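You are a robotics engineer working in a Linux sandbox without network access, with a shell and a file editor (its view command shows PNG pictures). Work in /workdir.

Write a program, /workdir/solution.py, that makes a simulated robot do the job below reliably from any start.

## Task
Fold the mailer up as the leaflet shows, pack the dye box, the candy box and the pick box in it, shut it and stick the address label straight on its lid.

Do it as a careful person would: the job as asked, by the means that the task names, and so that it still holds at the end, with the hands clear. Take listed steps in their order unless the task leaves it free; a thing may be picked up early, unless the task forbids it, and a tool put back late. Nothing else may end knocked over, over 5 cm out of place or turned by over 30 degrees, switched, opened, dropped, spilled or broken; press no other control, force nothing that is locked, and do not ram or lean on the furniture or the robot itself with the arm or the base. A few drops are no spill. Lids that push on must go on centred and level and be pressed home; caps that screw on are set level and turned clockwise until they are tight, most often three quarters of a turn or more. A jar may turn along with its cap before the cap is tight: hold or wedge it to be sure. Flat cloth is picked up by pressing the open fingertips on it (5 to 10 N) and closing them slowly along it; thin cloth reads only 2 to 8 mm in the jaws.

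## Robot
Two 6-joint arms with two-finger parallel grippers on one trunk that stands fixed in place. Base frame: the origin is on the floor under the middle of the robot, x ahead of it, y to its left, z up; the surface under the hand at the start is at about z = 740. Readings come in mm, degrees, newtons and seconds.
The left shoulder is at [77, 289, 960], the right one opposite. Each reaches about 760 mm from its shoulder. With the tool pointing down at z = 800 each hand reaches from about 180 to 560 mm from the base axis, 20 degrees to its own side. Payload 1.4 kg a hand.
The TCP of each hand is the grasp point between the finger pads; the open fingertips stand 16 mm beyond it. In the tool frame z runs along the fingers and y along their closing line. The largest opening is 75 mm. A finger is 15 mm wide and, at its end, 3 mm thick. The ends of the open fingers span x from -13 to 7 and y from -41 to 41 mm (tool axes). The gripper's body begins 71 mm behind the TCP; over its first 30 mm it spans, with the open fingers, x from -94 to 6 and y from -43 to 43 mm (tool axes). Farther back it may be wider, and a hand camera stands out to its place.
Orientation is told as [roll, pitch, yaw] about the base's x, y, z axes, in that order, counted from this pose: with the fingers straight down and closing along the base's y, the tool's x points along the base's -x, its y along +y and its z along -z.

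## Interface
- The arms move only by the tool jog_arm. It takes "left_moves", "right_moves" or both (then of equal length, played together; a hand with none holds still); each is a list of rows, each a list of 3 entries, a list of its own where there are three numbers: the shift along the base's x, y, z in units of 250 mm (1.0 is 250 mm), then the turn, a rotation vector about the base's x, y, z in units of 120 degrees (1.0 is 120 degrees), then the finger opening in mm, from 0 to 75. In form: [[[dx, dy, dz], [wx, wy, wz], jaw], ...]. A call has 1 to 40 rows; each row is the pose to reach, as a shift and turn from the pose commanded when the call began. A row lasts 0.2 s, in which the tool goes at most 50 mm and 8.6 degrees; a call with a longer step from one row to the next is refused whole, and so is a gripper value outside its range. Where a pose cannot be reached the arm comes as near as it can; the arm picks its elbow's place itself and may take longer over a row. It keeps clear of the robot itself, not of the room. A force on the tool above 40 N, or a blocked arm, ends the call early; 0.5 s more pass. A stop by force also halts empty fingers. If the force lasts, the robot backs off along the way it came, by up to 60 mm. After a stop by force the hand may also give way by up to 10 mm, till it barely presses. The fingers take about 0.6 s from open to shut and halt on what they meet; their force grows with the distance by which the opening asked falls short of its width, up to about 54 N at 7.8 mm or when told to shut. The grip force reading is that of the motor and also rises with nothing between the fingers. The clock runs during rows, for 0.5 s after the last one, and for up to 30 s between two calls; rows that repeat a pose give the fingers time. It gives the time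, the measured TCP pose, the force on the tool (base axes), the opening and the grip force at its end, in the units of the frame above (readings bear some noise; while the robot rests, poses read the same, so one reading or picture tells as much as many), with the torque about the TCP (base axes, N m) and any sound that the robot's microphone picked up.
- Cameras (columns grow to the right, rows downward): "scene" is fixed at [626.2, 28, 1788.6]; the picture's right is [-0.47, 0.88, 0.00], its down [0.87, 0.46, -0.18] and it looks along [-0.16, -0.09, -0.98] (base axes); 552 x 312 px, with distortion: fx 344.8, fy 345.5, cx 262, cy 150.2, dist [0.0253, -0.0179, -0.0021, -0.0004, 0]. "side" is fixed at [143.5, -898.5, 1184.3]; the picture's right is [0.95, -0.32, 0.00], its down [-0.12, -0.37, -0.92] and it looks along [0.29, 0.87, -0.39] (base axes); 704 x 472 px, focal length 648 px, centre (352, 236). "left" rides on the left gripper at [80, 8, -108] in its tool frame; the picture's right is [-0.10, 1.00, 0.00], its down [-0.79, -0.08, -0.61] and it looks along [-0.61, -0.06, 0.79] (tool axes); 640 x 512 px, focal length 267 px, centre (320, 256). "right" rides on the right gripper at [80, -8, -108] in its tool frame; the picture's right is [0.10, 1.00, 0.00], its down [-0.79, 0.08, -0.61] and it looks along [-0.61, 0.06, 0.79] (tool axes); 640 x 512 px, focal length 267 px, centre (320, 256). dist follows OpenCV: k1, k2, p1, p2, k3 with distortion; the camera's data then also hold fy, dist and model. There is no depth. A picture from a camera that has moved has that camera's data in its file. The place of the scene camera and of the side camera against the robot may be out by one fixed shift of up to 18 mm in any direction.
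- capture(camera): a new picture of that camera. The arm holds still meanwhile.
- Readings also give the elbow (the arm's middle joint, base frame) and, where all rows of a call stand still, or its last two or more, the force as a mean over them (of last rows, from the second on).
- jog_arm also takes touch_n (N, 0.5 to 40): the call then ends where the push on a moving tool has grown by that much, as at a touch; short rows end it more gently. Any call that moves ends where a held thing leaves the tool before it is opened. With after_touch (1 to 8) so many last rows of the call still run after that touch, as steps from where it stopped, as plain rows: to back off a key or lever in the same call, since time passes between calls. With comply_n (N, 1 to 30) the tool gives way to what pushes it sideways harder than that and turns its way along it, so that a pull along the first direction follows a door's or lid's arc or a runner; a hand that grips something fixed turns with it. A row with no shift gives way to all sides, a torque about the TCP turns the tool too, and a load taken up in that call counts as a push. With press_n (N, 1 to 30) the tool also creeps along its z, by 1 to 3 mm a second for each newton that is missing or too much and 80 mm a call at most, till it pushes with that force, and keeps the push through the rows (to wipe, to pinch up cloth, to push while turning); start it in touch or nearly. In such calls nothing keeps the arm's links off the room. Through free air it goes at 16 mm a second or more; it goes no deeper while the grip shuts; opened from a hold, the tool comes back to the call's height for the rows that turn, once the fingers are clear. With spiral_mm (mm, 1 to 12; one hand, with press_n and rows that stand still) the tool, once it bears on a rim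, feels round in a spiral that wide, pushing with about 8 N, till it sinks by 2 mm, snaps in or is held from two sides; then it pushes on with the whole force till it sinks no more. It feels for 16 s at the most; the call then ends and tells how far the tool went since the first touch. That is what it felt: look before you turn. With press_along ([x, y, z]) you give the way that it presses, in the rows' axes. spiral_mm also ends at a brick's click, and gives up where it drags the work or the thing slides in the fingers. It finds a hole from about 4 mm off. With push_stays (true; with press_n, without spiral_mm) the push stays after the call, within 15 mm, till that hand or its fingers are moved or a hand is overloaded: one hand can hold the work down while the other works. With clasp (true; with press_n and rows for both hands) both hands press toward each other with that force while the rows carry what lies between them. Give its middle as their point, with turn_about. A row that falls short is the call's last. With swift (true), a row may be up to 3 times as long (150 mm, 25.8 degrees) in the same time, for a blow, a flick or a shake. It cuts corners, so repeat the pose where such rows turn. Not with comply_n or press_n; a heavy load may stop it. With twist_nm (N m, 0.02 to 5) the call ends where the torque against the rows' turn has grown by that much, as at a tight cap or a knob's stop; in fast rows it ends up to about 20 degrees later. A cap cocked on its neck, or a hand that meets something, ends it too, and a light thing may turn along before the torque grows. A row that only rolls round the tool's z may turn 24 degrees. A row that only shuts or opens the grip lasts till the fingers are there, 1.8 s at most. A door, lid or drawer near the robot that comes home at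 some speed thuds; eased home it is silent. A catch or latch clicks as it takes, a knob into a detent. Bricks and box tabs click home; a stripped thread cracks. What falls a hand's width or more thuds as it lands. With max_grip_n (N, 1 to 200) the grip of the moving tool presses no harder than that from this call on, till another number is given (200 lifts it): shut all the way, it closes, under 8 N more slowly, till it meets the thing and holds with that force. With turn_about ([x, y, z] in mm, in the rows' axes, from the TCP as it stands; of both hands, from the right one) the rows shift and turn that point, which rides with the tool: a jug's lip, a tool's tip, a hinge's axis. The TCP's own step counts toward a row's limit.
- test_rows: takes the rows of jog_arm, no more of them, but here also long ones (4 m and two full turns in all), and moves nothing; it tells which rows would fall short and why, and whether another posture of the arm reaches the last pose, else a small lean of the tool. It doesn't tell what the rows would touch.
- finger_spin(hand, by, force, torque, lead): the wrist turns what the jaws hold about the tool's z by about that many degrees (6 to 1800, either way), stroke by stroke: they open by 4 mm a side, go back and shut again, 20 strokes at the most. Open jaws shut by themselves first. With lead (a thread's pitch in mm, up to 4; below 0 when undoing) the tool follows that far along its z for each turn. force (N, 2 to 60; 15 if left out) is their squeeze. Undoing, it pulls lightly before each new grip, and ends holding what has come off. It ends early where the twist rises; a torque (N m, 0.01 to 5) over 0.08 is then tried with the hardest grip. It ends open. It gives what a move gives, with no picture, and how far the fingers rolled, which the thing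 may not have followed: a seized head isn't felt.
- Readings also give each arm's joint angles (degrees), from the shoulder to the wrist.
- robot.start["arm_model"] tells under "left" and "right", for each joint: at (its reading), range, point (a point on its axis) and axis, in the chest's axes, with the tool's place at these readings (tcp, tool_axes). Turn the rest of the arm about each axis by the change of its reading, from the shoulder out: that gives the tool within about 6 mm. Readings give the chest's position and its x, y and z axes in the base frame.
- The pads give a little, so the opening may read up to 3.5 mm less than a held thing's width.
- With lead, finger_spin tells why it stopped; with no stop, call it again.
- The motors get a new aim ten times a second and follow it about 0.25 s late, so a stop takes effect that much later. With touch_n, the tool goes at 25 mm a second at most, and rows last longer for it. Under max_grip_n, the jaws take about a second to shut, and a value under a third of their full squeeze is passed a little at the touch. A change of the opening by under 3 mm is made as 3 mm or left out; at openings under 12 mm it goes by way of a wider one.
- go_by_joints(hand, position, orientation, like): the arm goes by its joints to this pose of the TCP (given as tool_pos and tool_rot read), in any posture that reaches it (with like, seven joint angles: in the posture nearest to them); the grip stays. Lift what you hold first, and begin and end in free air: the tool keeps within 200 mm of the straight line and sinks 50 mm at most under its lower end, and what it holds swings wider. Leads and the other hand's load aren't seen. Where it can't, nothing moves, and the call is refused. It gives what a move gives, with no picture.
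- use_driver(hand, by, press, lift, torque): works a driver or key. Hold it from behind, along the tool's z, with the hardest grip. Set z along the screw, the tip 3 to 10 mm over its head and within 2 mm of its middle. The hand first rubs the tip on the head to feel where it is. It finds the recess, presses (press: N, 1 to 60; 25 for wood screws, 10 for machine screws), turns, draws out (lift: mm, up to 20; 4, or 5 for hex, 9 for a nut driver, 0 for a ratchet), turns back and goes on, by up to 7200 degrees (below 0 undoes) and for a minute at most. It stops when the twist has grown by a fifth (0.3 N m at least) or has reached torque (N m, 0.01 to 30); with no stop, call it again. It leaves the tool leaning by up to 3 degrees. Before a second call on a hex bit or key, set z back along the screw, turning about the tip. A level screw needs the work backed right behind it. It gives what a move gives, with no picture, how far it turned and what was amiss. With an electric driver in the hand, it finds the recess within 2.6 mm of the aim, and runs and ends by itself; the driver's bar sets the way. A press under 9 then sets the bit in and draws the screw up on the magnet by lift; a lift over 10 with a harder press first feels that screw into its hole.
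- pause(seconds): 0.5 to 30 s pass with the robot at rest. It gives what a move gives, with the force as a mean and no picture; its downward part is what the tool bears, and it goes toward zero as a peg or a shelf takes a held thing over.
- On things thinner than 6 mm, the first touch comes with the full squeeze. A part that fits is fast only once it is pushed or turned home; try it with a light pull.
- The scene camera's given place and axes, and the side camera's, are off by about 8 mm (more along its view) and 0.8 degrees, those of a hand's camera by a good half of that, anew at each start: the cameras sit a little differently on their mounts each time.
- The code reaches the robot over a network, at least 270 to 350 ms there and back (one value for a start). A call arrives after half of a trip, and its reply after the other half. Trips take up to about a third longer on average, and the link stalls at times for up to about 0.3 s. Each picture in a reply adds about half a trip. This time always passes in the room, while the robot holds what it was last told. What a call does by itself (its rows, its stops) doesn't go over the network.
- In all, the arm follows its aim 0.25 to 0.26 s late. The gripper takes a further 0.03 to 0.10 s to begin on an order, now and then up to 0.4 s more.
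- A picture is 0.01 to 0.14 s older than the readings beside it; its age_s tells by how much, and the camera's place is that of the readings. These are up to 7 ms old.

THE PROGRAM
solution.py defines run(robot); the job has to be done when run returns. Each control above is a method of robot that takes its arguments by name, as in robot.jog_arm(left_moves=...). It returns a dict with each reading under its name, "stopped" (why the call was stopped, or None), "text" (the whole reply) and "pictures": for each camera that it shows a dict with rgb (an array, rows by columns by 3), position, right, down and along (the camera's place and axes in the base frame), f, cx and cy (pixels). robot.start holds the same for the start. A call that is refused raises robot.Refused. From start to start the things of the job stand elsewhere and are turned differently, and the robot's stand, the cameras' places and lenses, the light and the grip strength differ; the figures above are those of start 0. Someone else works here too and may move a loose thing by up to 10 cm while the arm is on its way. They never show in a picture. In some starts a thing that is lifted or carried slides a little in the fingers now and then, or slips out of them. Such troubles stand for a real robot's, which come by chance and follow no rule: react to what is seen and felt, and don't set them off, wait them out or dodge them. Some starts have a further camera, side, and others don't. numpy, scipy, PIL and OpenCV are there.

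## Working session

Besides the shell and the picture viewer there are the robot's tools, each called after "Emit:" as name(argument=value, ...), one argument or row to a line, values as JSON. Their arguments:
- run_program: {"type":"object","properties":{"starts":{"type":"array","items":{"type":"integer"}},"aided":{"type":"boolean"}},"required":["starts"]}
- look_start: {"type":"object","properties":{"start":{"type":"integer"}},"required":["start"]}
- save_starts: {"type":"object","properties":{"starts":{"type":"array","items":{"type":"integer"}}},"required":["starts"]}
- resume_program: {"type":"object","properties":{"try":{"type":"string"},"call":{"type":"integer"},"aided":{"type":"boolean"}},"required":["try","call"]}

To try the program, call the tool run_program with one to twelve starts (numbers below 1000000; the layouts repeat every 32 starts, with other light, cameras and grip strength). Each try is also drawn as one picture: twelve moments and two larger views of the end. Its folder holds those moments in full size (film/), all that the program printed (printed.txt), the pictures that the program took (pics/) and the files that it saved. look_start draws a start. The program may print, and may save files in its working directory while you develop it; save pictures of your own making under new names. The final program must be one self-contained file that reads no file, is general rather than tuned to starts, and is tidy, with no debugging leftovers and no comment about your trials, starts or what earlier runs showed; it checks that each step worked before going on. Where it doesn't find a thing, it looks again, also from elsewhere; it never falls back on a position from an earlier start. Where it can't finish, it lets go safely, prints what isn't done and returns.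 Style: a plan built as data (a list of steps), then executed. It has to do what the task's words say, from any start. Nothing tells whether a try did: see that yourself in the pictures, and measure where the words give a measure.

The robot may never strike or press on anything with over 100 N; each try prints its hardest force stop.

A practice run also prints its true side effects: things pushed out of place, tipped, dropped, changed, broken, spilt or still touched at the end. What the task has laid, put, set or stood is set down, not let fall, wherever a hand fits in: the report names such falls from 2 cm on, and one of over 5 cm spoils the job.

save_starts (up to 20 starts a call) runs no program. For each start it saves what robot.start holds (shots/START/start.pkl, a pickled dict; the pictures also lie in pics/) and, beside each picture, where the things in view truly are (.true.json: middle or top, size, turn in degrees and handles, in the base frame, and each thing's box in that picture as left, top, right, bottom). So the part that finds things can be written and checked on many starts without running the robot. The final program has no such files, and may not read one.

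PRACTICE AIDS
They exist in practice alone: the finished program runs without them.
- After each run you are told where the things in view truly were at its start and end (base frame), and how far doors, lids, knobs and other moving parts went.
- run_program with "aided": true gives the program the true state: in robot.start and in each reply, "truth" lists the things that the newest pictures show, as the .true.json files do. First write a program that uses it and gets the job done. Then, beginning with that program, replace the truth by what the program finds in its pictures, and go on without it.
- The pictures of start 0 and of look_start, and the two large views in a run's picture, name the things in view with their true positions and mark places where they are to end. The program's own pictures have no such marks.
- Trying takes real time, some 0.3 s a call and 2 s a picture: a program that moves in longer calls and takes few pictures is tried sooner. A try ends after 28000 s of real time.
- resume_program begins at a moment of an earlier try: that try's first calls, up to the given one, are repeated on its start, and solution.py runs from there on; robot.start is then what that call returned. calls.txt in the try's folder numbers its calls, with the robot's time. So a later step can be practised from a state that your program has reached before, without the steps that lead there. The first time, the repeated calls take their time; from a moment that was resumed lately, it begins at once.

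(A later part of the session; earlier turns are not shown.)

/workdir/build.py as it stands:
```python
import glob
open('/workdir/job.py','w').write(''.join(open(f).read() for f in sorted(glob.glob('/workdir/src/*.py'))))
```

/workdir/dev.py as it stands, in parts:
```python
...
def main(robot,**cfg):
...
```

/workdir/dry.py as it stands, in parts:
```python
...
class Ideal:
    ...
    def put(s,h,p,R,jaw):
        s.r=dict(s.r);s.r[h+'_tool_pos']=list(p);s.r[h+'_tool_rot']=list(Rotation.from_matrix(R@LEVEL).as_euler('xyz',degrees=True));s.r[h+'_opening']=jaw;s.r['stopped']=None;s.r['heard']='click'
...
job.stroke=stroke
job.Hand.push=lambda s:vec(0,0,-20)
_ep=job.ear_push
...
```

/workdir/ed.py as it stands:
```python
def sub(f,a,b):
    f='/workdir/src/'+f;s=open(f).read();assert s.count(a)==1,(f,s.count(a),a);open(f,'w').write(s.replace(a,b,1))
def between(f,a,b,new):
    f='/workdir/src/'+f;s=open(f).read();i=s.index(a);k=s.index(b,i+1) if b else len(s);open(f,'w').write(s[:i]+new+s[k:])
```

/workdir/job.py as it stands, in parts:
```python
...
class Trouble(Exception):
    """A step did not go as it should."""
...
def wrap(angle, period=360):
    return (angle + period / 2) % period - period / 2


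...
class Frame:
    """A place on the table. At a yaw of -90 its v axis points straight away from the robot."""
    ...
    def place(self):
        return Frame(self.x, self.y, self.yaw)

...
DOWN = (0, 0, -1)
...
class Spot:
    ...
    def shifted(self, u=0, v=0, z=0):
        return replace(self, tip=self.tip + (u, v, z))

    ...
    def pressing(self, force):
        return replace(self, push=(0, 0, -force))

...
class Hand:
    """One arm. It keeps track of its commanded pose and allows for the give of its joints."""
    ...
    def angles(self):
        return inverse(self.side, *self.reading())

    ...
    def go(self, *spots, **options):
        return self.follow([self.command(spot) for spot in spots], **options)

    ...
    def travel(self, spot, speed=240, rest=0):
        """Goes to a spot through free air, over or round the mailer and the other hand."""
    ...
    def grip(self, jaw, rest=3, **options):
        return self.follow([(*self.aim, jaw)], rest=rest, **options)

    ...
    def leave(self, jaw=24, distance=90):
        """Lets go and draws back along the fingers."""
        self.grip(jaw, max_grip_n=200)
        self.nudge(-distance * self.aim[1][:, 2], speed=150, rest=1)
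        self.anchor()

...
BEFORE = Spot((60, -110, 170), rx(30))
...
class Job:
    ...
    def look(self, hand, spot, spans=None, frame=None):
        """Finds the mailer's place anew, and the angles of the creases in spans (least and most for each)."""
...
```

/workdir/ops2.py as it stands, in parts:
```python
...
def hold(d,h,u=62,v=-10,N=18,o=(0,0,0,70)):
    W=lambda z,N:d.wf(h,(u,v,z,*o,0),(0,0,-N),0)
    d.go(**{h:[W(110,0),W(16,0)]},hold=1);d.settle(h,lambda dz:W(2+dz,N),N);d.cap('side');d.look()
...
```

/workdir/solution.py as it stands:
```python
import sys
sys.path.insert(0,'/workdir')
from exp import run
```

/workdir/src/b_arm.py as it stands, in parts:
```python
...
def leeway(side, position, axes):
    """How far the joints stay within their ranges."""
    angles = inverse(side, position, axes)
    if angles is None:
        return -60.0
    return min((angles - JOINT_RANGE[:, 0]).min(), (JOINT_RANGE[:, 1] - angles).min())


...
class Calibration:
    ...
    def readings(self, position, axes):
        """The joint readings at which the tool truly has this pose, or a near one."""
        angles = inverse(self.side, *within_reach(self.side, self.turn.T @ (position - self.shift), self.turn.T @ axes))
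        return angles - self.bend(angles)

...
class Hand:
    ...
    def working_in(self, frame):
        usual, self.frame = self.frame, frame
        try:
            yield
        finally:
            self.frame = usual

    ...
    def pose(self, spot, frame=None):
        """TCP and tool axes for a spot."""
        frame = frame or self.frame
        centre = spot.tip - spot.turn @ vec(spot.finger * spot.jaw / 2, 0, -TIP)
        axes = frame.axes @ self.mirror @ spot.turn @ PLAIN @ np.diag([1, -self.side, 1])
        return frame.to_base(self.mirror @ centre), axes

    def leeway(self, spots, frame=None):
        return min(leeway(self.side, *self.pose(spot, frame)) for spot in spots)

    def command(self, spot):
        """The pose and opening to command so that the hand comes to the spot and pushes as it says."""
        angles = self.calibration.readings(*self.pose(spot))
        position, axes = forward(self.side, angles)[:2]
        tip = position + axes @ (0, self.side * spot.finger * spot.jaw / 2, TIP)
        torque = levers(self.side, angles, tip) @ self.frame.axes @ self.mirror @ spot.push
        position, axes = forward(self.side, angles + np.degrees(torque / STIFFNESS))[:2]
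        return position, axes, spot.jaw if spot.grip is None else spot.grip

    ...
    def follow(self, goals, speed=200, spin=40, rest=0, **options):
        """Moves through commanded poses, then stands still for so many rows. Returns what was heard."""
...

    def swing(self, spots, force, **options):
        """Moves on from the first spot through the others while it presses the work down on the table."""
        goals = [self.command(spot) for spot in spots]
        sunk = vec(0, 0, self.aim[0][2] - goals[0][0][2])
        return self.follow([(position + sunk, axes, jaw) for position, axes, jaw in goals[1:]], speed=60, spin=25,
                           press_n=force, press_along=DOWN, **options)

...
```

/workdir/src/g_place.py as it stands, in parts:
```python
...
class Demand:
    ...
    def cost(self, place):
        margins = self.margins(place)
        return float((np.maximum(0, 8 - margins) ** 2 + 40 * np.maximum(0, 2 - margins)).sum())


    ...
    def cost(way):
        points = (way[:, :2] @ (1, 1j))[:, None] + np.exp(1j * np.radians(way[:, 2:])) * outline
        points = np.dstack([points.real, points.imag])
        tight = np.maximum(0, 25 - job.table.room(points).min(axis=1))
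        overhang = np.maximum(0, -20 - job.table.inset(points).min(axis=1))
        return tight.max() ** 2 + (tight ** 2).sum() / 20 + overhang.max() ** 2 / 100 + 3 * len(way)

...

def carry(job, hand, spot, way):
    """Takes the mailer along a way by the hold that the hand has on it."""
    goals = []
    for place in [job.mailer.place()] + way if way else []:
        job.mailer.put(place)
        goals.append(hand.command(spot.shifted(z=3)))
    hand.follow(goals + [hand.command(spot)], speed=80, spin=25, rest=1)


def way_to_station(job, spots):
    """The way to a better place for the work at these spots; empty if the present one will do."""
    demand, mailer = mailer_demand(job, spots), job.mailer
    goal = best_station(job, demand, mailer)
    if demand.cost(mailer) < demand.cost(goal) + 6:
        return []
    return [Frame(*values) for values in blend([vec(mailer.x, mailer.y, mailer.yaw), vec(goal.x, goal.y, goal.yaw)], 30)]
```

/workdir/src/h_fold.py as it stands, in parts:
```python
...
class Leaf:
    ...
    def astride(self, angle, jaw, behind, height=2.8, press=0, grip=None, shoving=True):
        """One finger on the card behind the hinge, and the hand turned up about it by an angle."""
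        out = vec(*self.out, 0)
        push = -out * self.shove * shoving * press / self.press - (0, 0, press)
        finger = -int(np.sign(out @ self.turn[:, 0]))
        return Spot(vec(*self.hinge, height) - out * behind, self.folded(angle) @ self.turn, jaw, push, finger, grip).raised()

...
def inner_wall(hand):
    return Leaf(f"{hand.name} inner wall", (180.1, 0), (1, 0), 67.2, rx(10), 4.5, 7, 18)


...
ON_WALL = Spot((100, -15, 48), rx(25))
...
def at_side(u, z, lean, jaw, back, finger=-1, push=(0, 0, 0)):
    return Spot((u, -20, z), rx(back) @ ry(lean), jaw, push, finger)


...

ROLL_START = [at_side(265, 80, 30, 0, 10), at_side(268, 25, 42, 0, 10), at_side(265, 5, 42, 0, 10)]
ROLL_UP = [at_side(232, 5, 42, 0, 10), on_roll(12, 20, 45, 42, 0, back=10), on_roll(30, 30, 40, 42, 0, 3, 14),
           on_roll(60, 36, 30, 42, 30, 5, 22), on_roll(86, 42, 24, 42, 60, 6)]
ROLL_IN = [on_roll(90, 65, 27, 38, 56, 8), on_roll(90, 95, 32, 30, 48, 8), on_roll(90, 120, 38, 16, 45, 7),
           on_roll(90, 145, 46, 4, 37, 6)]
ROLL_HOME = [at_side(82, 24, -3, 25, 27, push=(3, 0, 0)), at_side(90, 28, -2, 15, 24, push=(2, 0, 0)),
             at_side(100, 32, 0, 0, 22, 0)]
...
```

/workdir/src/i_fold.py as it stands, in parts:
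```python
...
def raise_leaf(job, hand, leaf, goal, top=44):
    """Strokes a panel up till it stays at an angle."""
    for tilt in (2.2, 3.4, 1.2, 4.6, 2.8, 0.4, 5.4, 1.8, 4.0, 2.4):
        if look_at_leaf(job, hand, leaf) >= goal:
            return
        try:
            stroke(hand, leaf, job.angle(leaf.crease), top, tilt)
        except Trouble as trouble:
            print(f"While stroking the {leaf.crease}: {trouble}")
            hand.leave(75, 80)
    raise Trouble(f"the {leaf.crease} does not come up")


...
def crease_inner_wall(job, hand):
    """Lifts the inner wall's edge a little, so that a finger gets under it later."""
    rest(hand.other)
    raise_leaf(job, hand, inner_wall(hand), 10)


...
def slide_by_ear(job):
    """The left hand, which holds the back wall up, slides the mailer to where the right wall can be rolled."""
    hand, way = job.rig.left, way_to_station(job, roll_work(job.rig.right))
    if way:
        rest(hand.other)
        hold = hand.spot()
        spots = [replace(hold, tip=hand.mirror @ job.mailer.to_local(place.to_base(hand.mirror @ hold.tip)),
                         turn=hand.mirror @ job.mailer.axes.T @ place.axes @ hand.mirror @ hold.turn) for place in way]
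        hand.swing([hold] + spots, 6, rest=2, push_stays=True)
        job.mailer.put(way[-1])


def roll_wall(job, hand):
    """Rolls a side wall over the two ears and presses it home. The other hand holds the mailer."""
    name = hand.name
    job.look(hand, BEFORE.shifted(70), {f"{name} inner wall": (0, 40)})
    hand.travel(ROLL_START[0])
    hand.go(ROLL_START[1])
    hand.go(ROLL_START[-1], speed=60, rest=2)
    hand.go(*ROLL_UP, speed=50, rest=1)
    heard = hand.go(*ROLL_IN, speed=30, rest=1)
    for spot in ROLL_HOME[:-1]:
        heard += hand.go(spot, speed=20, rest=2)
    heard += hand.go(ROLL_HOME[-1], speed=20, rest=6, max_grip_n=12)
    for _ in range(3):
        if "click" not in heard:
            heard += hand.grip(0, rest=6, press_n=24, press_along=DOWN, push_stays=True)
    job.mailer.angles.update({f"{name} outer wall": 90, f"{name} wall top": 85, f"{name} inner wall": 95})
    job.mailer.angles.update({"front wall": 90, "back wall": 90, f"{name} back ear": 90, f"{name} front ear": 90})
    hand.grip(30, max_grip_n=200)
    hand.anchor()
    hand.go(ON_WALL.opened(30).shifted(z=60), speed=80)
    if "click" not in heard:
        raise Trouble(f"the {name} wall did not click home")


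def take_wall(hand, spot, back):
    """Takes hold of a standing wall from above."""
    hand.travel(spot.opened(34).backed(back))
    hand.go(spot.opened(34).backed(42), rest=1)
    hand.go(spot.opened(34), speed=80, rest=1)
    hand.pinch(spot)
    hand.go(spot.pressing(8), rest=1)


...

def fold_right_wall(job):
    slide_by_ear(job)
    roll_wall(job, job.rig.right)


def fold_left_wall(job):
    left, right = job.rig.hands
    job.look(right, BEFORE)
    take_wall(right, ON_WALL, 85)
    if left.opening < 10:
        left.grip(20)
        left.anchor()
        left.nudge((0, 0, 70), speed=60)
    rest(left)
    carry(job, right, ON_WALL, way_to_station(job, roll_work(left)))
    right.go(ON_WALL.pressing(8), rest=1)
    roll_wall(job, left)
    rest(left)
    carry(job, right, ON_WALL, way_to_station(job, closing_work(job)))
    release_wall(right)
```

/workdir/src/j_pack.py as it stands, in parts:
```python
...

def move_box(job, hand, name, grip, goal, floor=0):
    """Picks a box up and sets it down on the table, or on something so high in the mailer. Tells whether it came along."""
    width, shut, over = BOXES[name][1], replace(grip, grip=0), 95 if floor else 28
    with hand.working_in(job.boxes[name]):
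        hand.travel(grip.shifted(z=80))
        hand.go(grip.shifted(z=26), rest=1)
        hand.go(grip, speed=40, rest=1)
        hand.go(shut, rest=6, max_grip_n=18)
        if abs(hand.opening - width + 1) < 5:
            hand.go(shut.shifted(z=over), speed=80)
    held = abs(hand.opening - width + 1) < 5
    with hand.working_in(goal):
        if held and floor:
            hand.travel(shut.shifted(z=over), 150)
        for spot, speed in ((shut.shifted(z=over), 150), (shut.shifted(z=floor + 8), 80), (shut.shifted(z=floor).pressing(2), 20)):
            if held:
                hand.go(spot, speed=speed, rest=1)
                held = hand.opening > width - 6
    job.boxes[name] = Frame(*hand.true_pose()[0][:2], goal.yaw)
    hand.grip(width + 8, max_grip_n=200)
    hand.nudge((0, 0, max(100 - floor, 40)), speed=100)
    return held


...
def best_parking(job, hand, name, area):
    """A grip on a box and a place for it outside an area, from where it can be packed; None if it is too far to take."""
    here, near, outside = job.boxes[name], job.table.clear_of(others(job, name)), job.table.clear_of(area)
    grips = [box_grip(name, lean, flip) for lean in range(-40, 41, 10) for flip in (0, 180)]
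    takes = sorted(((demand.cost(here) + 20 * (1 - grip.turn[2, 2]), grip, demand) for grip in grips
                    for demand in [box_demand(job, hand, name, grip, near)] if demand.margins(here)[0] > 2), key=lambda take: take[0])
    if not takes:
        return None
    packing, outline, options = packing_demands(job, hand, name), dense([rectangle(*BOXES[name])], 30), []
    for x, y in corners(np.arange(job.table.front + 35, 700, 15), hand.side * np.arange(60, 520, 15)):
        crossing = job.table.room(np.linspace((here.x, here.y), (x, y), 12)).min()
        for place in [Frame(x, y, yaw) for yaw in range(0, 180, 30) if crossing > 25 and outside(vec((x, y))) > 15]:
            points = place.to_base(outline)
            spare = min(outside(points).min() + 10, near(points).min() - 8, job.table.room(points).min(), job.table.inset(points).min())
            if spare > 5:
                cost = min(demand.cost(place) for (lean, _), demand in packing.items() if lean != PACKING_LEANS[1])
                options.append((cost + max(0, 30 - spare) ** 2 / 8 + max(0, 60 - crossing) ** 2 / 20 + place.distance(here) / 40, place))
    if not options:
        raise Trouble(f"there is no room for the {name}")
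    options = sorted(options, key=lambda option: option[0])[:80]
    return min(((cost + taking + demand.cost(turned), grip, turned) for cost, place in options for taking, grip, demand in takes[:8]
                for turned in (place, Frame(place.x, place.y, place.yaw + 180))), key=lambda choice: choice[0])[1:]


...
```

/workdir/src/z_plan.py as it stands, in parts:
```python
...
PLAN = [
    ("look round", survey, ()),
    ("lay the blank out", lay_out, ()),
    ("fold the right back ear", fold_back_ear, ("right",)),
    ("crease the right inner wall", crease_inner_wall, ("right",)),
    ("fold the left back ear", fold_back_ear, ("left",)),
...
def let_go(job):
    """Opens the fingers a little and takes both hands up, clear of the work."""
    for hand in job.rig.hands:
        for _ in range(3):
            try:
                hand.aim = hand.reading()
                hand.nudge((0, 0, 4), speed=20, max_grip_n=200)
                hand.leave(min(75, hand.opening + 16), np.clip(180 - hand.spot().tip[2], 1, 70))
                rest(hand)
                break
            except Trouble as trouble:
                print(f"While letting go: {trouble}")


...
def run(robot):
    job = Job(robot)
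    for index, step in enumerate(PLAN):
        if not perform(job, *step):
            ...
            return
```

```bash
cd /workdir; python3 - <<'E'
from ed import *
sub('h_fold.py','at_side(268, 25, 42, 0, 10), at_side(265, 5, 42, 0, 10)]','at_side(270, 28, 42, 0, 10), at_side(265, 10, 42, 0, 10)]')
sub('h_fold.py','ROLL_UP = [at_side(232, 5, 42, 0, 10)','ROLL_UP = [at_side(236, 10, 42, 0, 10)')
sub('i_fold.py','raise_leaf(job, hand, inner_wall(hand), 10)','raise_leaf(job, hand, inner_wall(hand), 14)')
sub('i_fold.py','''            hand.leave(75, 80)
''','''            hand.grip(75, max_grip_n=200)
            hand.go(leaf.astride(0, 75, 0, 10), leaf.astride(0, 75, 0, 90), speed=80)
''')
between('i_fold.py','def roll_wall(','def take_wall(','''def roll(hand):
    """Rolls a side wall over the two ears and presses it home. Tells whether it clicked."""
    hand.travel(ROLL_START[0])
    hand.go(ROLL_START[1])
    hand.go(ROLL_START[-1], speed=60, rest=2)
    hand.go(*ROLL_UP, speed=50, rest=1)
    heard = hand.go(*ROLL_IN, speed=30, rest=1)
    for spot in ROLL_HOME[:-1]:
        heard += hand.go(spot, speed=20, rest=2)
    heard += hand.go(ROLL_HOME[-1], speed=20, rest=6, max_grip_n=12)
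    for _ in range(2):
        if "click" not in heard:
            heard += hand.grip(0, rest=6, press_n=24, press_along=DOWN, push_stays=True)
    return "click" in heard


def roll_wall(job, hand, hold):
    """Rolls a side wall, again if need be, while the other hand keeps its hold on the mailer."""
    outer, top, inner = (f"{hand.name} {part}" for part in ("outer wall", "wall top", "inner wall"))
    spans = {}
    for _ in range(3):
        hold()
        job.look(hand, BEFORE.shifted(70), spans)
        try:
            clicked = roll(hand)
        except Trouble as trouble:
            print(f"While rolling the {hand.name} wall: {trouble}")
            clicked = False
        hand.leave(36, 70)
        if clicked:
            job.mailer.angles.update({outer: 90, top: 85, inner: 95, "front wall": 90, "back wall": 90,
                                      f"{hand.name} back ear": 90, f"{hand.name} front ear": 90})
            return
        job.mailer.angles.update({outer: 60, top: 20, inner: 40})
        spans = {outer: (0, 95), top: (0, 90), inner: (0, 100)}
    raise Trouble(f"the {hand.name} wall does not click home")


''')
between('i_fold.py','def fold_right_wall(','def fold_left_wall(','''def fold_right_wall(job):
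    left, right = job.rig.hands
    slide_by_ear(job)
    roll_wall(job, right, lambda: left.grip(0, rest=6, press_n=12, press_along=DOWN, push_stays=True))


''')
sub('i_fold.py','''    right.go(ON_WALL.pressing(8), rest=1)
    roll_wall(job, left)
''','''    roll_wall(job, left, lambda: right.go(ON_WALL.pressing(8), rest=1))
''')
sub('z_plan.py','hand.leave(min(75, hand.opening + 16)','hand.leave(min(75, hand.opening + 28)')
import re
s=open('dry.py').read()
s=s.replace("job.Hand.push=","""_tu=job.crease_front_wall
def crease_front_wall(j):
    j.mailer.angles['front wall']=30;_tu(j)
PLAN[6]=(PLAN[6][0],crease_front_wall,())
job.Hand.push=""");open('dry.py','w').write(s)
open('solution.py','w').write("import sys\nsys.path.insert(0,'/workdir')\nimport dev\ndef run(robot): dev.main(robot,override=True)\n")
E
python3 build.py; (python3 dry.py 28 18 0 2 > v/d1.txt &  python3 dry.py 25 29 15 27 > v/d2.txt; wait); cat v/d1.txt v/d2.txt | cut -c1-260
```

```text
== 28 calls 24 time 43 cpu 5
  FAILED 1 Trouble('a pose is out of reach') ['lay_out:1551', 'park_boxes:1922', 'park_box:1894', 'move_box:48', 'move_box:1828', 'go:366', 'follow:406', 'within_reach:186']
== 18 calls 575 time 1127 cpu 35
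  12 M396,-38,-90 card l rest/travel 4
  14 M396,-38,-90 card l rest/travel 9
  15 M396,-38,-90 card l rest/travel 8
  20 M396,-38,-90 clutter r take_label -2
  21 M396,-38,-90 other r stick_label 11
== 0 calls 575 time 1147 cpu 36
  12 M394,-75,-99 card l rest/travel 3
  14 M394,-75,-99 card l rest/travel 9
  15 M394,-75,-99 card l rest/travel 8
  20 M394,-75,-99 clutter r take_label 5
  21 M394,-75,-99 other r stick_label 11
== 2 calls 542 time 1088 cpu 34
  1 M363,-41,-87 clutter l park_box/move_box 4
  12 M400,-94,-102 card l rest/travel -3
  13 M400,-94,-102 clutter r pack_box/move_box 4
  14 M400,-94,-102 card l rest/travel 9
  15 M400,-94,-102 card l move_box/travel 7; card l rest/travel 10
  20 M400,-94,-102 clutter r take_label -4
  21 M400,-94,-102 other r stick_label 11
== 25 calls 513 time 1033 cpu 30
  12 M387,-30,-90 card l rest/travel 5
  14 M387,-30,-90 card l rest/travel 9
  15 M387,-30,-90 card l rest/travel 8
  20 M387,-30,-90 clutter r take_label 3
  21 M387,-30,-90 slab r stick_label 5; other r stick_label 11
== 29 calls 551 time 1099 cpu 33
  1 M331,90,-92 clutter r park_box/move_box 2; clutter l park_box/move_box -9
  7 M344,45,-90 slab l stroke/settle 7
  12 M400,-15,-90 card l rest/travel 1
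  14 M400,-15,-90 card l rest/travel 9
  15 M400,-15,-90 card l rest/travel 8
  18 M400,-15,-90 reach r fold_flap/travel 1
  20 M400,-15,-90 clutter r take_label 4
  21 M400,-15,-90 other r stick_label 11
== 15 calls 579 time 1142 cpu 35
  1 M458,-30,-105 clutter l park_box/move_box 4; clutter l move_box/grip -7; clutter l move_box/nudge -4; reach l park_box/rake 1
  12 M426,-79,-100 card l rest/travel 3
  15 M426,-79,-100 clutter l park_box/move_box -13; card l rest/travel 7
  20 M426,-79,-100 clutter r take_label 2
  21 M426,-79,-100 other r stick_label 11
== 27 calls 550 time 1101 cpu 36
  1 M334,-68,-96 slab r move_box/travel -1; slab r park_box/move_box -2
  6 M334,-68,-96 slab l crease_front_wall 7
  12 M406,-94,-102 card l rest/travel 6
  15 M406,-94,-102 card l move_box/travel 9; card l rest/travel 8
  21 M406,-94,-102 other r stick_label 11
```

```bash
cd /workdir; python3 - <<'E'
from ed import *
sub('j_pack.py','''def move_box(job''','''def box_way(hand, grip, here, goal):
    """Places from here to a goal, turning the way round that the wrist allows, and the joints' least leeway on it."""
    short = wrap(goal.yaw - here.yaw)
    ways = [[Frame(*values) for values in np.linspace((here.x, here.y, here.yaw), (goal.x, goal.y, here.yaw + turn), 10)]
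            for turn in (short, short - math.copysign(360, short))]
    return max(((way, min(2, *(hand.leeway([grip], place) for place in way))) for way in ways), key=lambda choice: choice[1])


def move_box(job''')
sub('j_pack.py','''    with hand.working_in(goal):
        if held and floor:
            hand.travel(shut.shifted(z=over), 150)
        for spot, speed in ((shut.shifted(z=over), 150), (shut.shifted(z=floor + 8), 80), (shut.shifted(z=floor).pressing(2), 20)):
            if held:
                hand.go(spot, speed=speed, rest=1)
                held = hand.opening > width - 6
''','''    with hand.working_in(goal):
        if held and floor:
            hand.travel(shut.shifted(z=over), 150)
        elif held:
            hand.follow([hand.command(shut.shifted(z=over), place) for place in box_way(hand, grip, job.boxes[name], goal)[0]], speed=150)
        for spot, speed in ((shut.shifted(z=floor + 8), 80), (shut.shifted(z=floor).pressing(2), 20)):
            held = held and hand.opening > width - 6
            if held:
                hand.go(spot, speed=speed, rest=1)
''')
sub('j_pack.py','''    options = sorted(options, key=lambda option: option[0])[:80]
    return min(((cost + taking + demand.cost(turned), grip, turned) for cost, place in options for taking, grip, demand in takes[:8]
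                for turned in (place, Frame(place.x, place.y, place.yaw + 180))), key=lambda choice: choice[0])[1:]
''','''    choices = [(cost + taking + demand.cost(turned), grip, turned) for cost, place in sorted(options, key=lambda option: option[0])[:80]
               for taking, grip, demand in takes[:8] for turned in (place, Frame(place.x, place.y, place.yaw + 180))]
    return min(sorted(choices, key=lambda choice: choice[0])[:100],
               key=lambda choice: choice[0] - 10 * box_way(hand, choice[1], here, choice[2])[1])[1:]
''')
sub('b_arm.py','''    def command(self, spot):
        """The pose and opening to command so that the hand comes to the spot and pushes as it says."""
        angles = self.calibration.readings(*self.pose(spot))
''','''    def command(self, spot, frame=None):
        """The pose and opening to command so that the hand comes to the spot and pushes as it says."""
        frame = frame or self.frame
        angles = self.calibration.readings(*self.pose(spot, frame))
''')
sub('b_arm.py','tip) @ self.frame.axes @ self.mirror @ spot.push','tip) @ frame.axes @ self.mirror @ spot.push')
between('g_place.py','def carry(','def way_to_station','''def carry(job, hand, spot, way):
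    """Takes the mailer along a way by the hold that the hand has on it."""
    if way:
        goals = [hand.command(spot.shifted(z=3), place) for place in [job.mailer] + way]
        job.mailer.put(way[-1])
        hand.follow(goals + [hand.command(spot)], speed=80, spin=25, rest=1)


''')
between('i_fold.py','        spots = [replace(hold, tip=hand.mirror','        job.mailer.put(way[-1])','''        hand.swing([hold] * (1 + len(way)), 6, [job.mailer] + way, rest=2, push_stays=True)
''')
sub('b_arm.py','''    def swing(self, spots, force, **options):
        """Moves on from the first spot through the others while it presses the work down on the table."""
        goals = [self.command(spot) for spot in spots]
''','''    def swing(self, spots, force, frames=itertools.repeat(None), **options):
        """Moves on from the first spot through the others while it presses the work down on the table."""
        goals = [self.command(spot, frame) for spot, frame in zip(spots, frames)]
''')
E
python3 build.py; (python3 dry.py 28 > v/d1.txt &  python3 dry.py 29 > v/d2.txt; wait); cat v/d1.txt v/d2.txt | cut -c1-260
```

```text
== 28 calls 548 time 1110 cpu 33
  12 M397,-75,-99 card l rest/travel 4
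  14 M397,-75,-99 card l rest/travel 9
  15 M397,-75,-99 card l rest/travel 8
  20 M397,-75,-99 clutter r take_label -9
  21 M397,-75,-99 other r stick_label 11
== 29 calls 548 time 1098 cpu 35
  1 M331,90,-92 clutter r park_box/move_box 1; clutter l park_box/move_box -9
  7 M344,45,-90 slab l stroke/settle 7
  12 M400,-15,-90 card l rest/travel 1
  14 M400,-15,-90 card l rest/travel 9
  15 M400,-15,-90 card l rest/travel 8
  18 M400,-15,-90 reach r fold_flap/travel 1
  20 M400,-15,-90 clutter r take_label 4
  21 M400,-15,-90 other r stick_label 11
```

Emit:
run_program(
  starts=[28,7,18,25],
  aided=true,
)

```text
start 28: the program ran to its end; ended at 1027 s after 500 calls; force stops 3, the hardest at 50 N; side effects: none; picture: runs/114_start28/film.png
truly, at the start (base frame, mm): mailer middle [398.0, -48.0, 741.0], turned -91.0 degrees; dye box middle [297.0, 176.0, 748.0], turned -103.0 degrees; mailer inside top [402.0, -48.0, 743.0], turned -91.0 degrees; candy box middle [419.0, 259.0, 748.0], turned -114.0 degrees; pick box middle [312.0, -389.0, 748.0], turned 175.0 degrees; address label middle [557.0, -285.0, 815.0], turned -121.0 degrees; mailer left front ear middle [308.0, 79.0, 741.0], turned to -0.0 degrees (shut 90.0, open 0.0); mailer right front ear middle [303.0, -173.0, 741.0], turned to -0.0 degrees (shut 90.0, open 0.0); mailer right outer wall middle [396.0, -187.0, 741.0], turned to -0.0 degrees (shut 90.0, open 0.0); mailer right wall top middle [395.0, -225.0, 741.0], turned to 0.0 degrees (shut 90.0, open 0.0); mailer left wall top middle [401.0, 128.0, 741.0], turned to 0.0 degrees (shut 90.0, open 0.0); mailer left outer wall middle [400.0, 90.0, 741.0], turned to -0.0 degrees (shut 90.0, open 0.0); mailer right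 inner wall middle [395.0, -263.0, 741.0], turned to 0.0 degrees (shut 90.0, open 0.0); mailer left inner wall middle [402.0, 166.0, 741.0], turned to 0.0 degrees (shut 90.0, open 0.0); mailer right back ear middle [489.0, -176.0, 741.0], turned to 0.0 degrees (shut 90.0, open 0.0); mailer front wall middle [304.0, -47.0, 741.0], turned to 0.0 degrees (shut 90.0, open 0.0)
truly, at the end (base frame, mm): mailer middle [442.0, 54.0, 742.0], turned -86.0 degrees; dye box middle [592.0, 237.0, 748.0], turned 60.0 degrees; mailer inside top [446.0, 54.0, 743.0], turned -86.0 degrees; candy box middle [292.0, 256.0, 748.0], turned -90.0 degrees; pick box middle [307.0, -376.0, 748.0], turned -90.0 degrees; address label middle [564.0, -261.0, 815.0], turned -132.0 degrees; fresh egg middle [318.0, 356.0, 772.0], turned -90.0 degrees; fresh egg middle [390.0, 356.0, 772.0], turned -90.0 degrees; fresh egg middle [318.0, 418.0, 772.0], turned -90.0 degrees; fresh egg middle [390.0, 418.0, 772.0], turned -90.0 degrees; pulp tray middle [354.0, 418.0, 749.0], turned -90.0 degrees; fresh egg middle [318.0, 480.0, 772.0], turned -90.0 degrees; mailer left inner wall middle [426.0, 267.0, 752.0], turned to 16.7 degrees (shut 90.0, open 0.0); fresh egg middle [390.0, 480.0, 772.0], turned -90.0 degrees; mailer left wall top middle [429.0, 231.0, 742.0], turned to 0.6 degrees (shut 90.0, open 0.0); mailer left front ear middle [402.0, 154.0, 775.0], turned to 84.7 degrees (shut 90.0, open 0.0)
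truly, parts that move: mailer left front ear turns from 90 (shut) to 0 (open) degrees: -0 at the start, -45.1 to 157.3 on the way, 84.7 at the end; mailer right front ear turns from 90 (shut) to 0 (open) degrees: -0 at the start, -45.1 to 157.3 on the way, 87.8 at the end; mailer right outer wall turns from 90 (shut) to 0 (open) degrees: -0 at the start, -1.2 to 90.4 on the way, 51.4 at the end; mailer right wall top turns from 90 (shut) to 0 (open) degrees: 0 at the start, -1.5 to 97.5 on the way, 30.2 at the end; mailer left wall top turns from 90 (shut) to 0 (open) degrees: 0 at the start, -0.4 to 5.1 on the way, 0.6 at the end; mailer left outer wall turns from 90 (shut) to 0 (open) degrees: -0 at the start, -1.5 to 2.9 on the way, -0 at the end; mailer right inner wall turns from 90 (shut) to 0 (open) degrees: 0 at the start, 0 to 108.7 on the way, 65.3 at the end; mailer left inner wall turns from 90 (shut) to 0 (open) degrees: 0 at the start, 0 to 42.6 on the way, 16.7 at the end
0 survey n47 t74 M 395,-48,-91 d-3,0,0 
1 lay_out n151 t291 M 419,1,-98 d-2,-0,0 LBE=70
2 fold_back_ear n214 t414 M 418,-1,-97 d-1,0,-1 RBE=88
3 crease_inner_wall n228 t440 M 415,-0,-96 d-4,1,-0 RIW=18
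4 fold_back_ear n245 t474 M 418,-1,-96 d-1,0,-0 LBE=88
5 crease_inner_wall n259 t500 M 414,-0,-97 d-3,2,0 LIW=17
6 crease_front_wall n279 t546 M 421,-2,-97 d-3,2,0 FW=28
7 fold_front_wall n338 t695 M 406,6,-92 d-3,2,-0 RFE=-24 FW=83
8 fold_front_ear n356 t742 M 405,4,-93 d-2,-0,-1 RFE=88 LFE=-24
9 fold_front_ear n373 t787 M 405,6,-93 d-3,2,0 LFE=88
   look 61 n 376 share 0.62 BW 0/0 RBE 95/88
   look 62 n 383 share 0.42 BW 36/39 LBE 91/nan
10 raise_back_wall n394 t829 M 405,1,-92 d-4,1,0 LBE=93 BW=88
   look 65 n 414 share 0.51 ROW 64/nan RWT 70/64 RIW 40/nan
   look 66 n 430 share 0.51 ROW 58/nan RWT 32/nan RIW -1/58
Could not roll the right wall: the right wall does not click home
   n 443 ['fold_right_wall:1752', 'roll_wall:1731']
   look 68 n 458 share 0.49 
While rolling the right wall: the right hand was stopped: stopped in row 3 (right hand): the force on the tool passed its limit at 50 N (the readings are from after the stop); the commanded pose is now the measured one
   look 69 n 470 share 0.56 ROW 52/nan RWT 29/30 RIW 70/65
While rolling the right wall: the right hand was stopped: stopped in row 3 (right hand): the force on the tool passed its limit at 45 N (the readings are from after the stop); the commanded pose is now the measured one
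   look 70 n 480 share 0.64 ROW 54/nan RWT 39/30 RIW 55/65
While rolling the right wall: the right hand was stopped: stopped in row 3 (right hand): the force on the tool passed its limit at 46 N (the readings are from after the stop); the commanded pose is now the measured one
Could not roll the right wall: the right wall does not click home
   n 487 ['fold_right_wall:1752', 'roll_wall:1731']
FAILED 11 n 498 RuntimeError('step') []
end M 437,52,-85 d-5,-2,1 RFE=88 ROW=57 RWT=30 RIW=65 RBE=91 FW=84 LIW=17 LFE=85 LBE=92 BW=90 real 1229

start 7: the program ran to its end; ended at 1082 s after 532 calls; force stops 1, the hardest at 42 N; side effects: none; picture: runs/114_start7/film.png
truly, at the start (base frame, mm): mailer middle [313.0, -97.0, 741.0], turned -90.0 degrees; dye box middle [461.0, 221.0, 748.0], turned 178.0 degrees; mailer inside top [317.0, -97.0, 743.0], turned -90.0 degrees; candy box middle [470.0, 99.0, 748.0], turned -95.0 degrees; pick box middle [462.0, -398.0, 748.0], turned -116.0 degrees; address label middle [569.0, -409.0, 815.0], turned -86.0 degrees; fresh egg middle [268.0, 430.0, 772.0], turned -90.0 degrees; fresh egg middle [268.0, 368.0, 772.0], turned -90.0 degrees; fresh egg middle [340.0, 430.0, 772.0], turned -90.0 degrees; fresh egg middle [340.0, 368.0, 772.0], turned -90.0 degrees; fresh egg middle [268.0, 306.0, 772.0], turned -90.0 degrees; pulp tray middle [304.0, 368.0, 749.0], turned -90.0 degrees; fresh egg middle [340.0, 306.0, 772.0], turned -90.0 degrees; rack handle middle [257.0, 505.0, 762.0], turned -90.0 degrees; water beaker middle [382.0, 488.0, 773.0], turned -90.0 degrees; mailer right wall top middle [312.0, -273.0, 741.0], turned to 0.0 degrees (shut 90.0, open 0.0)
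truly, at the end (base frame, mm): mailer middle [418.0, -82.0, 781.0], turned -97.0 degrees; dye box middle [554.0, 188.0, 748.0], turned -151.0 degrees; mailer inside top [422.0, -83.0, 779.0], turned -97.0 degrees; candy box middle [273.0, 212.0, 748.0], turned 89.0 degrees; pick box middle [428.0, -412.0, 748.0], turned -121.0 degrees; address label middle [569.0, -409.0, 815.0], turned -86.0 degrees; fresh egg middle [340.0, 306.0, 772.0], turned -90.0 degrees; fresh egg middle [340.0, 368.0, 772.0], turned -90.0 degrees; fresh egg middle [268.0, 306.0, 772.0], turned -90.0 degrees; fresh egg middle [268.0, 368.0, 772.0], turned -90.0 degrees; mailer right wall top middle [437.0, -233.0, 824.0], turned to 32.2 degrees (shut 90.0, open 0.0); fresh egg middle [340.0, 430.0, 772.0], turned -90.0 degrees; pulp tray middle [304.0, 368.0, 749.0], turned -90.0 degrees; fresh egg middle [268.0, 430.0, 772.0], turned -90.0 degrees; mailer right front ear middle [403.0, -182.0, 827.0], turned to 87.7 degrees (shut 90.0, open 0.0); mailer right inner wall middle [453.0, -204.0, 837.0], turned to 72.2 degrees (shut 90.0, open 0.0)
truly, parts that move: mailer right wall top turns from 90 (shut) to 0 (open) degrees: 0 at the start, -1.5 to 64.5 on the way, 32.2 at the end; mailer right inner wall turns from 90 (shut) to 0 (open) degrees: 0 at the start, 0 to 139.4 on the way, 72.2 at the end; mailer right outer wall turns from 90 (shut) to 0 (open) degrees: -0 at the start, -0.2 to 90.4 on the way, 51.5 at the end; mailer right back ear turns from 90 (shut) to 0 (open) degrees: 0 at the start, 0 to 158.5 on the way, 84 at the end; mailer right lid wing turns from 90 (shut) to 0 (open) degrees: 0 at the start, 0 to 0.7 on the way, 0.5 at the end; mailer left outer wall turns from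 90 (shut) to 0 (open) degrees: -0 at the start, -1.7 to 3.1 on the way, 0.4 at the end; mailer left back ear turns from 90 (shut) to 0 (open) degrees: 0 at the start, 0 to 159.1 on the way, 87.6 at the end; mailer left wall top turns from 90 (shut) to 0 (open) degrees: 0 at the start, 0 to 7.7 on the way, 0.8 at the end
0 survey n47 t74 M 308,-93,-89 d-5,4,1 
1 lay_out n178 t342 M 370,-79,-89 d-3,5,1 RBE=68
2 fold_back_ear n195 t375 M 369,-77,-89 d-4,6,1 RBE=87
3 crease_inner_wall n208 t400 M 368,-79,-89 d-5,4,1 RIW=18
4 fold_back_ear n270 t522 M 375,-81,-89 d-3,5,1 LBE=88
5 crease_inner_wall n284 t548 M 373,-81,-90 d-5,5,1 LIW=15
6 crease_front_wall n306 t595 M 379,-81,-89 d-4,6,1 FW=28
7 fold_front_wall n361 t739 M 367,-77,-101 d-3,5,1 FW=86 RFE=-24
8 fold_front_ear n380 t788 M 367,-79,-101 d-4,4,1 LFE=-24 RFE=88
9 fold_front_ear n397 t833 M 368,-77,-101 d-3,6,1 LFE=88
   look 68 n 407 share 0.59 BW 20/20 LBE 94/87
10 raise_back_wall n440 t911 M 387,-79,-101 d-5,6,1 RBE=90 LBE=90 BW=86
   look 72 n 445 share 0.54 
   look 73 n 461 share 0.57 ROW 49/nan RWT 55/nan RIW 51/76
   look 74 n 478 share 0.49 ROW 51/nan RWT 70/nan RIW 40/76
Could not roll the right wall: the right wall does not click home
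   n 491 ['fold_right_wall:1752', 'roll_wall:1731']
   look 76 n 505 share 0.44 
While rolling the right wall: the right hand was stopped: stopped in row 5 (right hand): the force on the tool passed its limit at 42 N (the readings are from after the stop); the commanded pose is now the measured one
   look 77 n 515 share 0.06 ROW 60/52 RWT 16/32 RIW 6/72
   look 77 n 515 share 0.06 ROW 60/52 RWT 16/32 RIW 6/72
   look 78 n 517 share 0.14 ROW 63/nan RWT -0/32 RIW -0/72
Could not roll the right wall: the mailer is not to be found
   n 519 ['fold_right_wall:1752', 'roll_wall:1718', 'look:1136']
FAILED 11 n 530 RuntimeError('step') []
end M 511,-90,-96 d93,-8,1 RWT=32 RIW=72 ROW=52 RBE=89 LBE=97 BW=88 LFE=100 FW=90 LIW=15 RFE=88 real 1309

start 18: the program ran to its end; ended at 976 s after 487 calls; force stops 3, the hardest at 50 N; side effects: none; picture: runs/114_start18/film.png
truly, at the start (base frame, mm): mailer middle [354.0, -52.0, 741.0], turned -74.0 degrees; dye box middle [370.0, 246.0, 748.0], turned -12.0 degrees; mailer inside top [357.0, -51.0, 743.0], turned -74.0 degrees; candy box middle [491.0, 242.0, 748.0], turned -127.0 degrees; pick box middle [468.0, -352.0, 748.0], turned 160.0 degrees; address label middle [573.0, -320.0, 815.0], turned -86.0 degrees; mailer left outer wall middle [315.0, 81.0, 741.0], turned to -0.0 degrees (shut 90.0, open 0.0); mailer left wall top middle [305.0, 118.0, 741.0], turned to 0.0 degrees (shut 90.0, open 0.0); mailer left inner wall middle [294.0, 154.0, 741.0], turned to 0.0 degrees (shut 90.0, open 0.0); mailer left back ear middle [408.0, 95.0, 741.0], turned to 0.0 degrees (shut 90.0, open 0.0); mailer left front ear middle [230.0, 43.0, 741.0], turned to -0.0 degrees (shut 90.0, open 0.0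); mailer back wall middle [444.0, -27.0, 741.0], turned to -0.0 degrees (shut 90.0, open 0.0); mailer front wall middle [263.0, -78.0, 741.0], turned to 0.0 degrees (shut 90.0, open 0.0); mailer left lid wing middle [500.0, 112.0, 741.0], turned to 0.0 degrees (shut 90.0, open 0.0); mailer lid middle [533.0, -1.0, 741.0], turned to -0.0 degrees (shut 90.0, open 0.0); mailer right outer wall middle [392.0, -186.0, 741.0], turned to -0.0 degrees (shut 90.0, open 0.0)
truly, at the end (base frame, mm): mailer middle [401.0, -17.0, 777.0], turned -90.0 degrees; dye box middle [302.0, 287.0, 748.0], turned -90.0 degrees; mailer inside top [405.0, -17.0, 776.0], turned -90.0 degrees; candy box middle [482.0, 262.0, 748.0], turned 150.0 degrees; pick box middle [455.0, -374.0, 748.0], turned 178.0 degrees; address label middle [573.0, -320.0, 815.0], turned -86.0 degrees; fresh egg middle [318.0, 406.0, 772.0], turned -90.0 degrees; fresh egg middle [390.0, 406.0, 772.0], turned -90.0 degrees; fresh egg middle [318.0, 468.0, 772.0], turned -90.0 degrees; mailer left inner wall middle [409.0, 196.0, 787.0], turned to 18.1 degrees (shut 90.0, open 0.0); mailer right wall top middle [430.0, -170.0, 818.0], turned to 69.2 degrees (shut 90.0, open 0.0); pulp tray middle [354.0, 468.0, 749.0], turned -90.0 degrees; mailer right inner wall middle [447.0, -144.0, 839.0], turned to 23.8 degrees (shut 90.0, open 0.0); fresh egg middle [318.0, 530.0, 772.0], turned -90.0 degrees; mailer right front ear middle [393.0, -118.0, 829.0], turned to 87.5 degrees (shut 90.0, open 0.0); mailer right outer wall middle [414.0, -146.0, 796.0], turned to 42.8 degrees (shut 90.0, open 0.0)
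truly, parts that move: mailer left outer wall turns from 90 (shut) to 0 (open) degrees: -0 at the start, -0.8 to 3.4 on the way, 0.2 at the end; mailer left wall top turns from 90 (shut) to 0 (open) degrees: 0 at the start, -1.6 to 2 on the way, 0.7 at the end; mailer left inner wall turns from 90 (shut) to 0 (open) degrees: 0 at the start, 0 to 44.6 on the way, 18.1 at the end; mailer left back ear turns from 90 (shut) to 0 (open) degrees: 0 at the start, 0 to 159 on the way, 87.3 at the end; mailer left front ear turns from 90 (shut) to 0 (open) degrees: -0 at the start, -44.8 to 157.1 on the way, 87.6 at the end; mailer back wall turns from 90 (shut) to 0 (open) degrees: -0 at the start, -7.6 to 88.2 on the way, 38.7 at the end; mailer front wall turns from 90 (shut) to 0 (open) degrees: 0 at the start, 0 to 152.4 on the way, 82.5 at the end; mailer left lid wing turns from 90 (shut) to 0 (open) degrees: 0 at the start, 0 to 1.4 on the way, 1 at the end
0 survey n51 t78 M 351,-56,-74 d-3,-4,-0 
1 lay_out n165 t305 M 400,-52,-88 d0,-4,-0 RBE=68
2 fold_back_ear n182 t337 M 400,-52,-89 d0,-5,-1 RBE=88
3 crease_inner_wall n196 t362 M 397,-53,-88 d-1,-5,-1 RIW=18
4 fold_back_ear n257 t482 M 398,-53,-90 d-0,-4,0 LBE=87
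5 crease_inner_wall n271 t507 M 394,-52,-90 d-2,-3,-0 LIW=18
6 crease_front_wall n292 t553 M 401,-54,-90 d-1,-4,-1 FW=28
7 fold_front_wall n349 t696 M 380,-41,-102 d-2,-4,-1 RFE=-24 FW=86
8 fold_front_ear n368 t744 M 379,-40,-102 d-1,-3,-0 RFE=88 LFE=-24
9 fold_front_ear n385 t790 M 380,-40,-102 d-0,-3,-0 LFE=88
10 raise_back_wall n406 t830 M 376,-40,-102 d-2,-4,-0 LBE=92 RBE=91 BW=87
   look 68 n 427 share 0.58 ROW 51/nan RWT 45/nan RIW 70/76
While rolling the right wall: the right hand was stopped: stopped in row 12 (right hand): the force on the tool passed its limit at 50 N (the readings are from after the stop); the commanded pose is now the measured one
   look 69 n 438 share 0.61 ROW 50/nan RWT 43/nan RIW 63/76
While rolling the right wall: the right hand was stopped: stopped in row 9 (right hand): the force on the tool passed its limit at 43 N (the readings are from after the stop); the commanded pose is now the measured one
Could not roll the right wall: the right wall does not click home
   n 446 ['fold_right_wall:1752', 'roll_wall:1731']
   look 71 n 460 share 0.41 
While rolling the right wall: the right hand was stopped: stopped in row 5 (right hand): the force on the tool passed its limit at 41 N (the readings are from after the stop); the commanded pose is now the measured one
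   look 72 n 470 share 0.10 ROW 78/43 RWT 16/69 RIW -1/24
   look 72 n 470 share 0.37 ROW 61/43 RWT 22/69 RIW 15/24
   look 73 n 472 share 0.12 ROW 59/43 RWT 6/69 RIW -0/24
Could not roll the right wall: the mailer is not to be found
   n 474 ['fold_right_wall:1752', 'roll_wall:1718', 'look:1136']
FAILED 11 n 485 RuntimeError('step') []
end M 497,-31,-90 d96,-14,-0 LIW=18 LBE=98 RIW=24 RWT=69 ROW=43 RBE=91 RFE=88 LFE=87 BW=87 FW=82 real 1163

start 25: the program ran to its end; ended at 872 s after 422 calls; force stops 0; side effects: pick box was let fall 5 cm into its place; picture: runs/114_start25/film.png
truly, at the start (base frame, mm): mailer middle [381.0, -57.0, 741.0], turned -88.0 degrees; dye box middle [292.0, 290.0, 748.0], turned 80.0 degrees; mailer inside top [385.0, -57.0, 743.0], turned -88.0 degrees; candy box middle [541.0, 200.0, 748.0], turned 72.0 degrees; pick box middle [265.0, -307.0, 748.0], turned 70.0 degrees; address label middle [562.0, -318.0, 815.0], turned -86.0 degrees; mailer left front ear middle [284.0, 67.0, 741.0], turned to -0.0 degrees (shut 90.0, open 0.0); mailer left outer wall middle [376.0, 82.0, 741.0], turned to -0.0 degrees (shut 90.0, open 0.0); mailer left wall top middle [375.0, 120.0, 741.0], turned to 0.0 degrees (shut 90.0, open 0.0); mailer left inner wall middle [374.0, 158.0, 741.0], turned to 0.0 degrees (shut 90.0, open 0.0); mailer front wall middle [287.0, -60.0, 741.0], turned to 0.0 degrees (shut 90.0, open 0.0); mailer left back ear middle [469.0, 72.0, 741.0], turned to 0.0 degrees (shut 90.0, open 0.0); mailer right front ear middle [292.0, -186.0, 741.0], turned to -0.0 degrees (shut 90.0, open 0.0); mailer right wall top middle [386.0, -234.0, 741.0], turned to 0.0 degrees (shut 90.0, open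 0.0); mailer right outer wall middle [385.0, -195.0, 741.0], turned to -0.0 degrees (shut 90.0, open 0.0); mailer right inner wall middle [387.0, -271.0, 741.0], turned to 0.0 degrees (shut 90.0, open 0.0)
truly, at the end (base frame, mm): mailer middle [390.0, -29.0, 741.0], turned -87.0 degrees; dye box middle [292.0, 290.0, 748.0], turned 80.0 degrees; mailer inside top [394.0, -29.0, 743.0], turned -87.0 degrees; candy box middle [541.0, 200.0, 748.0], turned 72.0 degrees; pick box middle [414.0, -10.0, 751.0], turned 93.0 degrees; address label middle [562.0, -318.0, 815.0], turned -86.0 degrees; fresh egg middle [340.0, 406.0, 772.0], turned -90.0 degrees; fresh egg middle [268.0, 406.0, 772.0], turned -90.0 degrees; fresh egg middle [340.0, 468.0, 772.0], turned -90.0 degrees; fresh egg middle [268.0, 468.0, 772.0], turned -90.0 degrees; pulp tray middle [304.0, 468.0, 749.0], turned -90.0 degrees; mailer right lid wing middle [459.0, -144.0, 869.0], turned to 0.4 degrees (shut 90.0, open 0.0); fresh egg middle [340.0, 530.0, 772.0], turned -90.0 degrees; mailer right wall top middle [396.0, -129.0, 812.0], turned to 80.5 degrees (shut 90.0, open 0.0); fresh egg middle [268.0, 530.0, 772.0], turned -90.0 degrees; cooker lid middle [487.0, 478.0, 778.0], turned -88.0 degrees
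truly, parts that move: mailer left front ear turns from 90 (shut) to 0 (open) degrees: -0 at the start, -43.8 to 157.4 on the way, 89.5 at the end; mailer left outer wall turns from 90 (shut) to 0 (open) degrees: -0 at the start, -0.9 to 90 on the way, 89.7 at the end; mailer left wall top turns from 90 (shut) to 0 (open) degrees: 0 at the start, -0.3 to 98 on the way, 81.2 at the end; mailer left inner wall turns from 90 (shut) to 0 (open) degrees: 0 at the start, 0 to 110.4 on the way, 98.2 at the end; mailer front wall turns from 90 (shut) to 0 (open) degrees: 0 at the start, 0 to 152.1 on the way, 89.3 at the end; mailer left back ear turns from 90 (shut) to 0 (open) degrees: 0 at the start, 0 to 157.6 on the way, 89.5 at the end; mailer right front ear turns from 90 (shut) to 0 (open) degrees: -0 at the start, -43.8 to 157 on the way, 89.5 at the end; mailer right wall top turns from 90 (shut) to 0 (open) degrees: 0 at the start, -1.2 to 97.9 on the way, 80.5 at the end
0 survey n47 t74 M 383,-58,-89 d2,-1,-1 
1 lay_out n67 t122 M 383,-58,-89 d2,-1,-1 
2 fold_back_ear n126 t239 M 384,-57,-87 d2,-1,-0 RBE=87
3 crease_inner_wall n140 t265 M 383,-60,-87 d3,-3,-1 RIW=18
4 fold_back_ear n200 t384 M 381,-55,-90 d3,-1,-0 LBE=87
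5 crease_inner_wall n214 t409 M 378,-54,-91 d2,-1,0 LIW=19
6 crease_front_wall n234 t454 M 384,-51,-90 d3,0,-0 FW=28
7 fold_front_wall n278 t574 M 368,-35,-98 d3,-0,-1 RFE=-23 FW=86
8 fold_front_ear n296 t621 M 368,-38,-98 d3,-3,-1 RFE=88 LFE=-23
9 fold_front_ear n312 t665 M 368,-36,-97 d4,-1,-0 LFE=88
10 raise_back_wall n333 t706 M 365,-37,-97 d-1,-1,-0 RBE=90 LBE=91 BW=86
11 fold_right_wall n350 t742 M 391,-43,-92 d1,-3,-0 
12 fold_left_wall n381 t803 M 383,-30,-90 d-12,10,0 RWT=81 ROW=90 RIW=99 LFE=74
Could not pack the pick box: the right hand was stopped: stopped in row 6 (right hand): the arm was blocked (forearm on something outside); the commanded pose is now the measured one
   n 393 ['pack_box:1947', 'move_box:1837', 'go:367']
Could not pack the pick box: the pick box is not to be found
   n 410 ['pack_box:1943', 'park_box:1896', 'look_for_box:1807']
FAILED 13 n 420 RuntimeError('step') []
end M 391,-31,-87 d1,-2,0 RFE=90 RWT=80 ROW=90 LIW=98 RIW=99 LWT=81 RBE=90 LOW=90 LBE=90 LFE=90 BW=89 FW=89 real 1115
```

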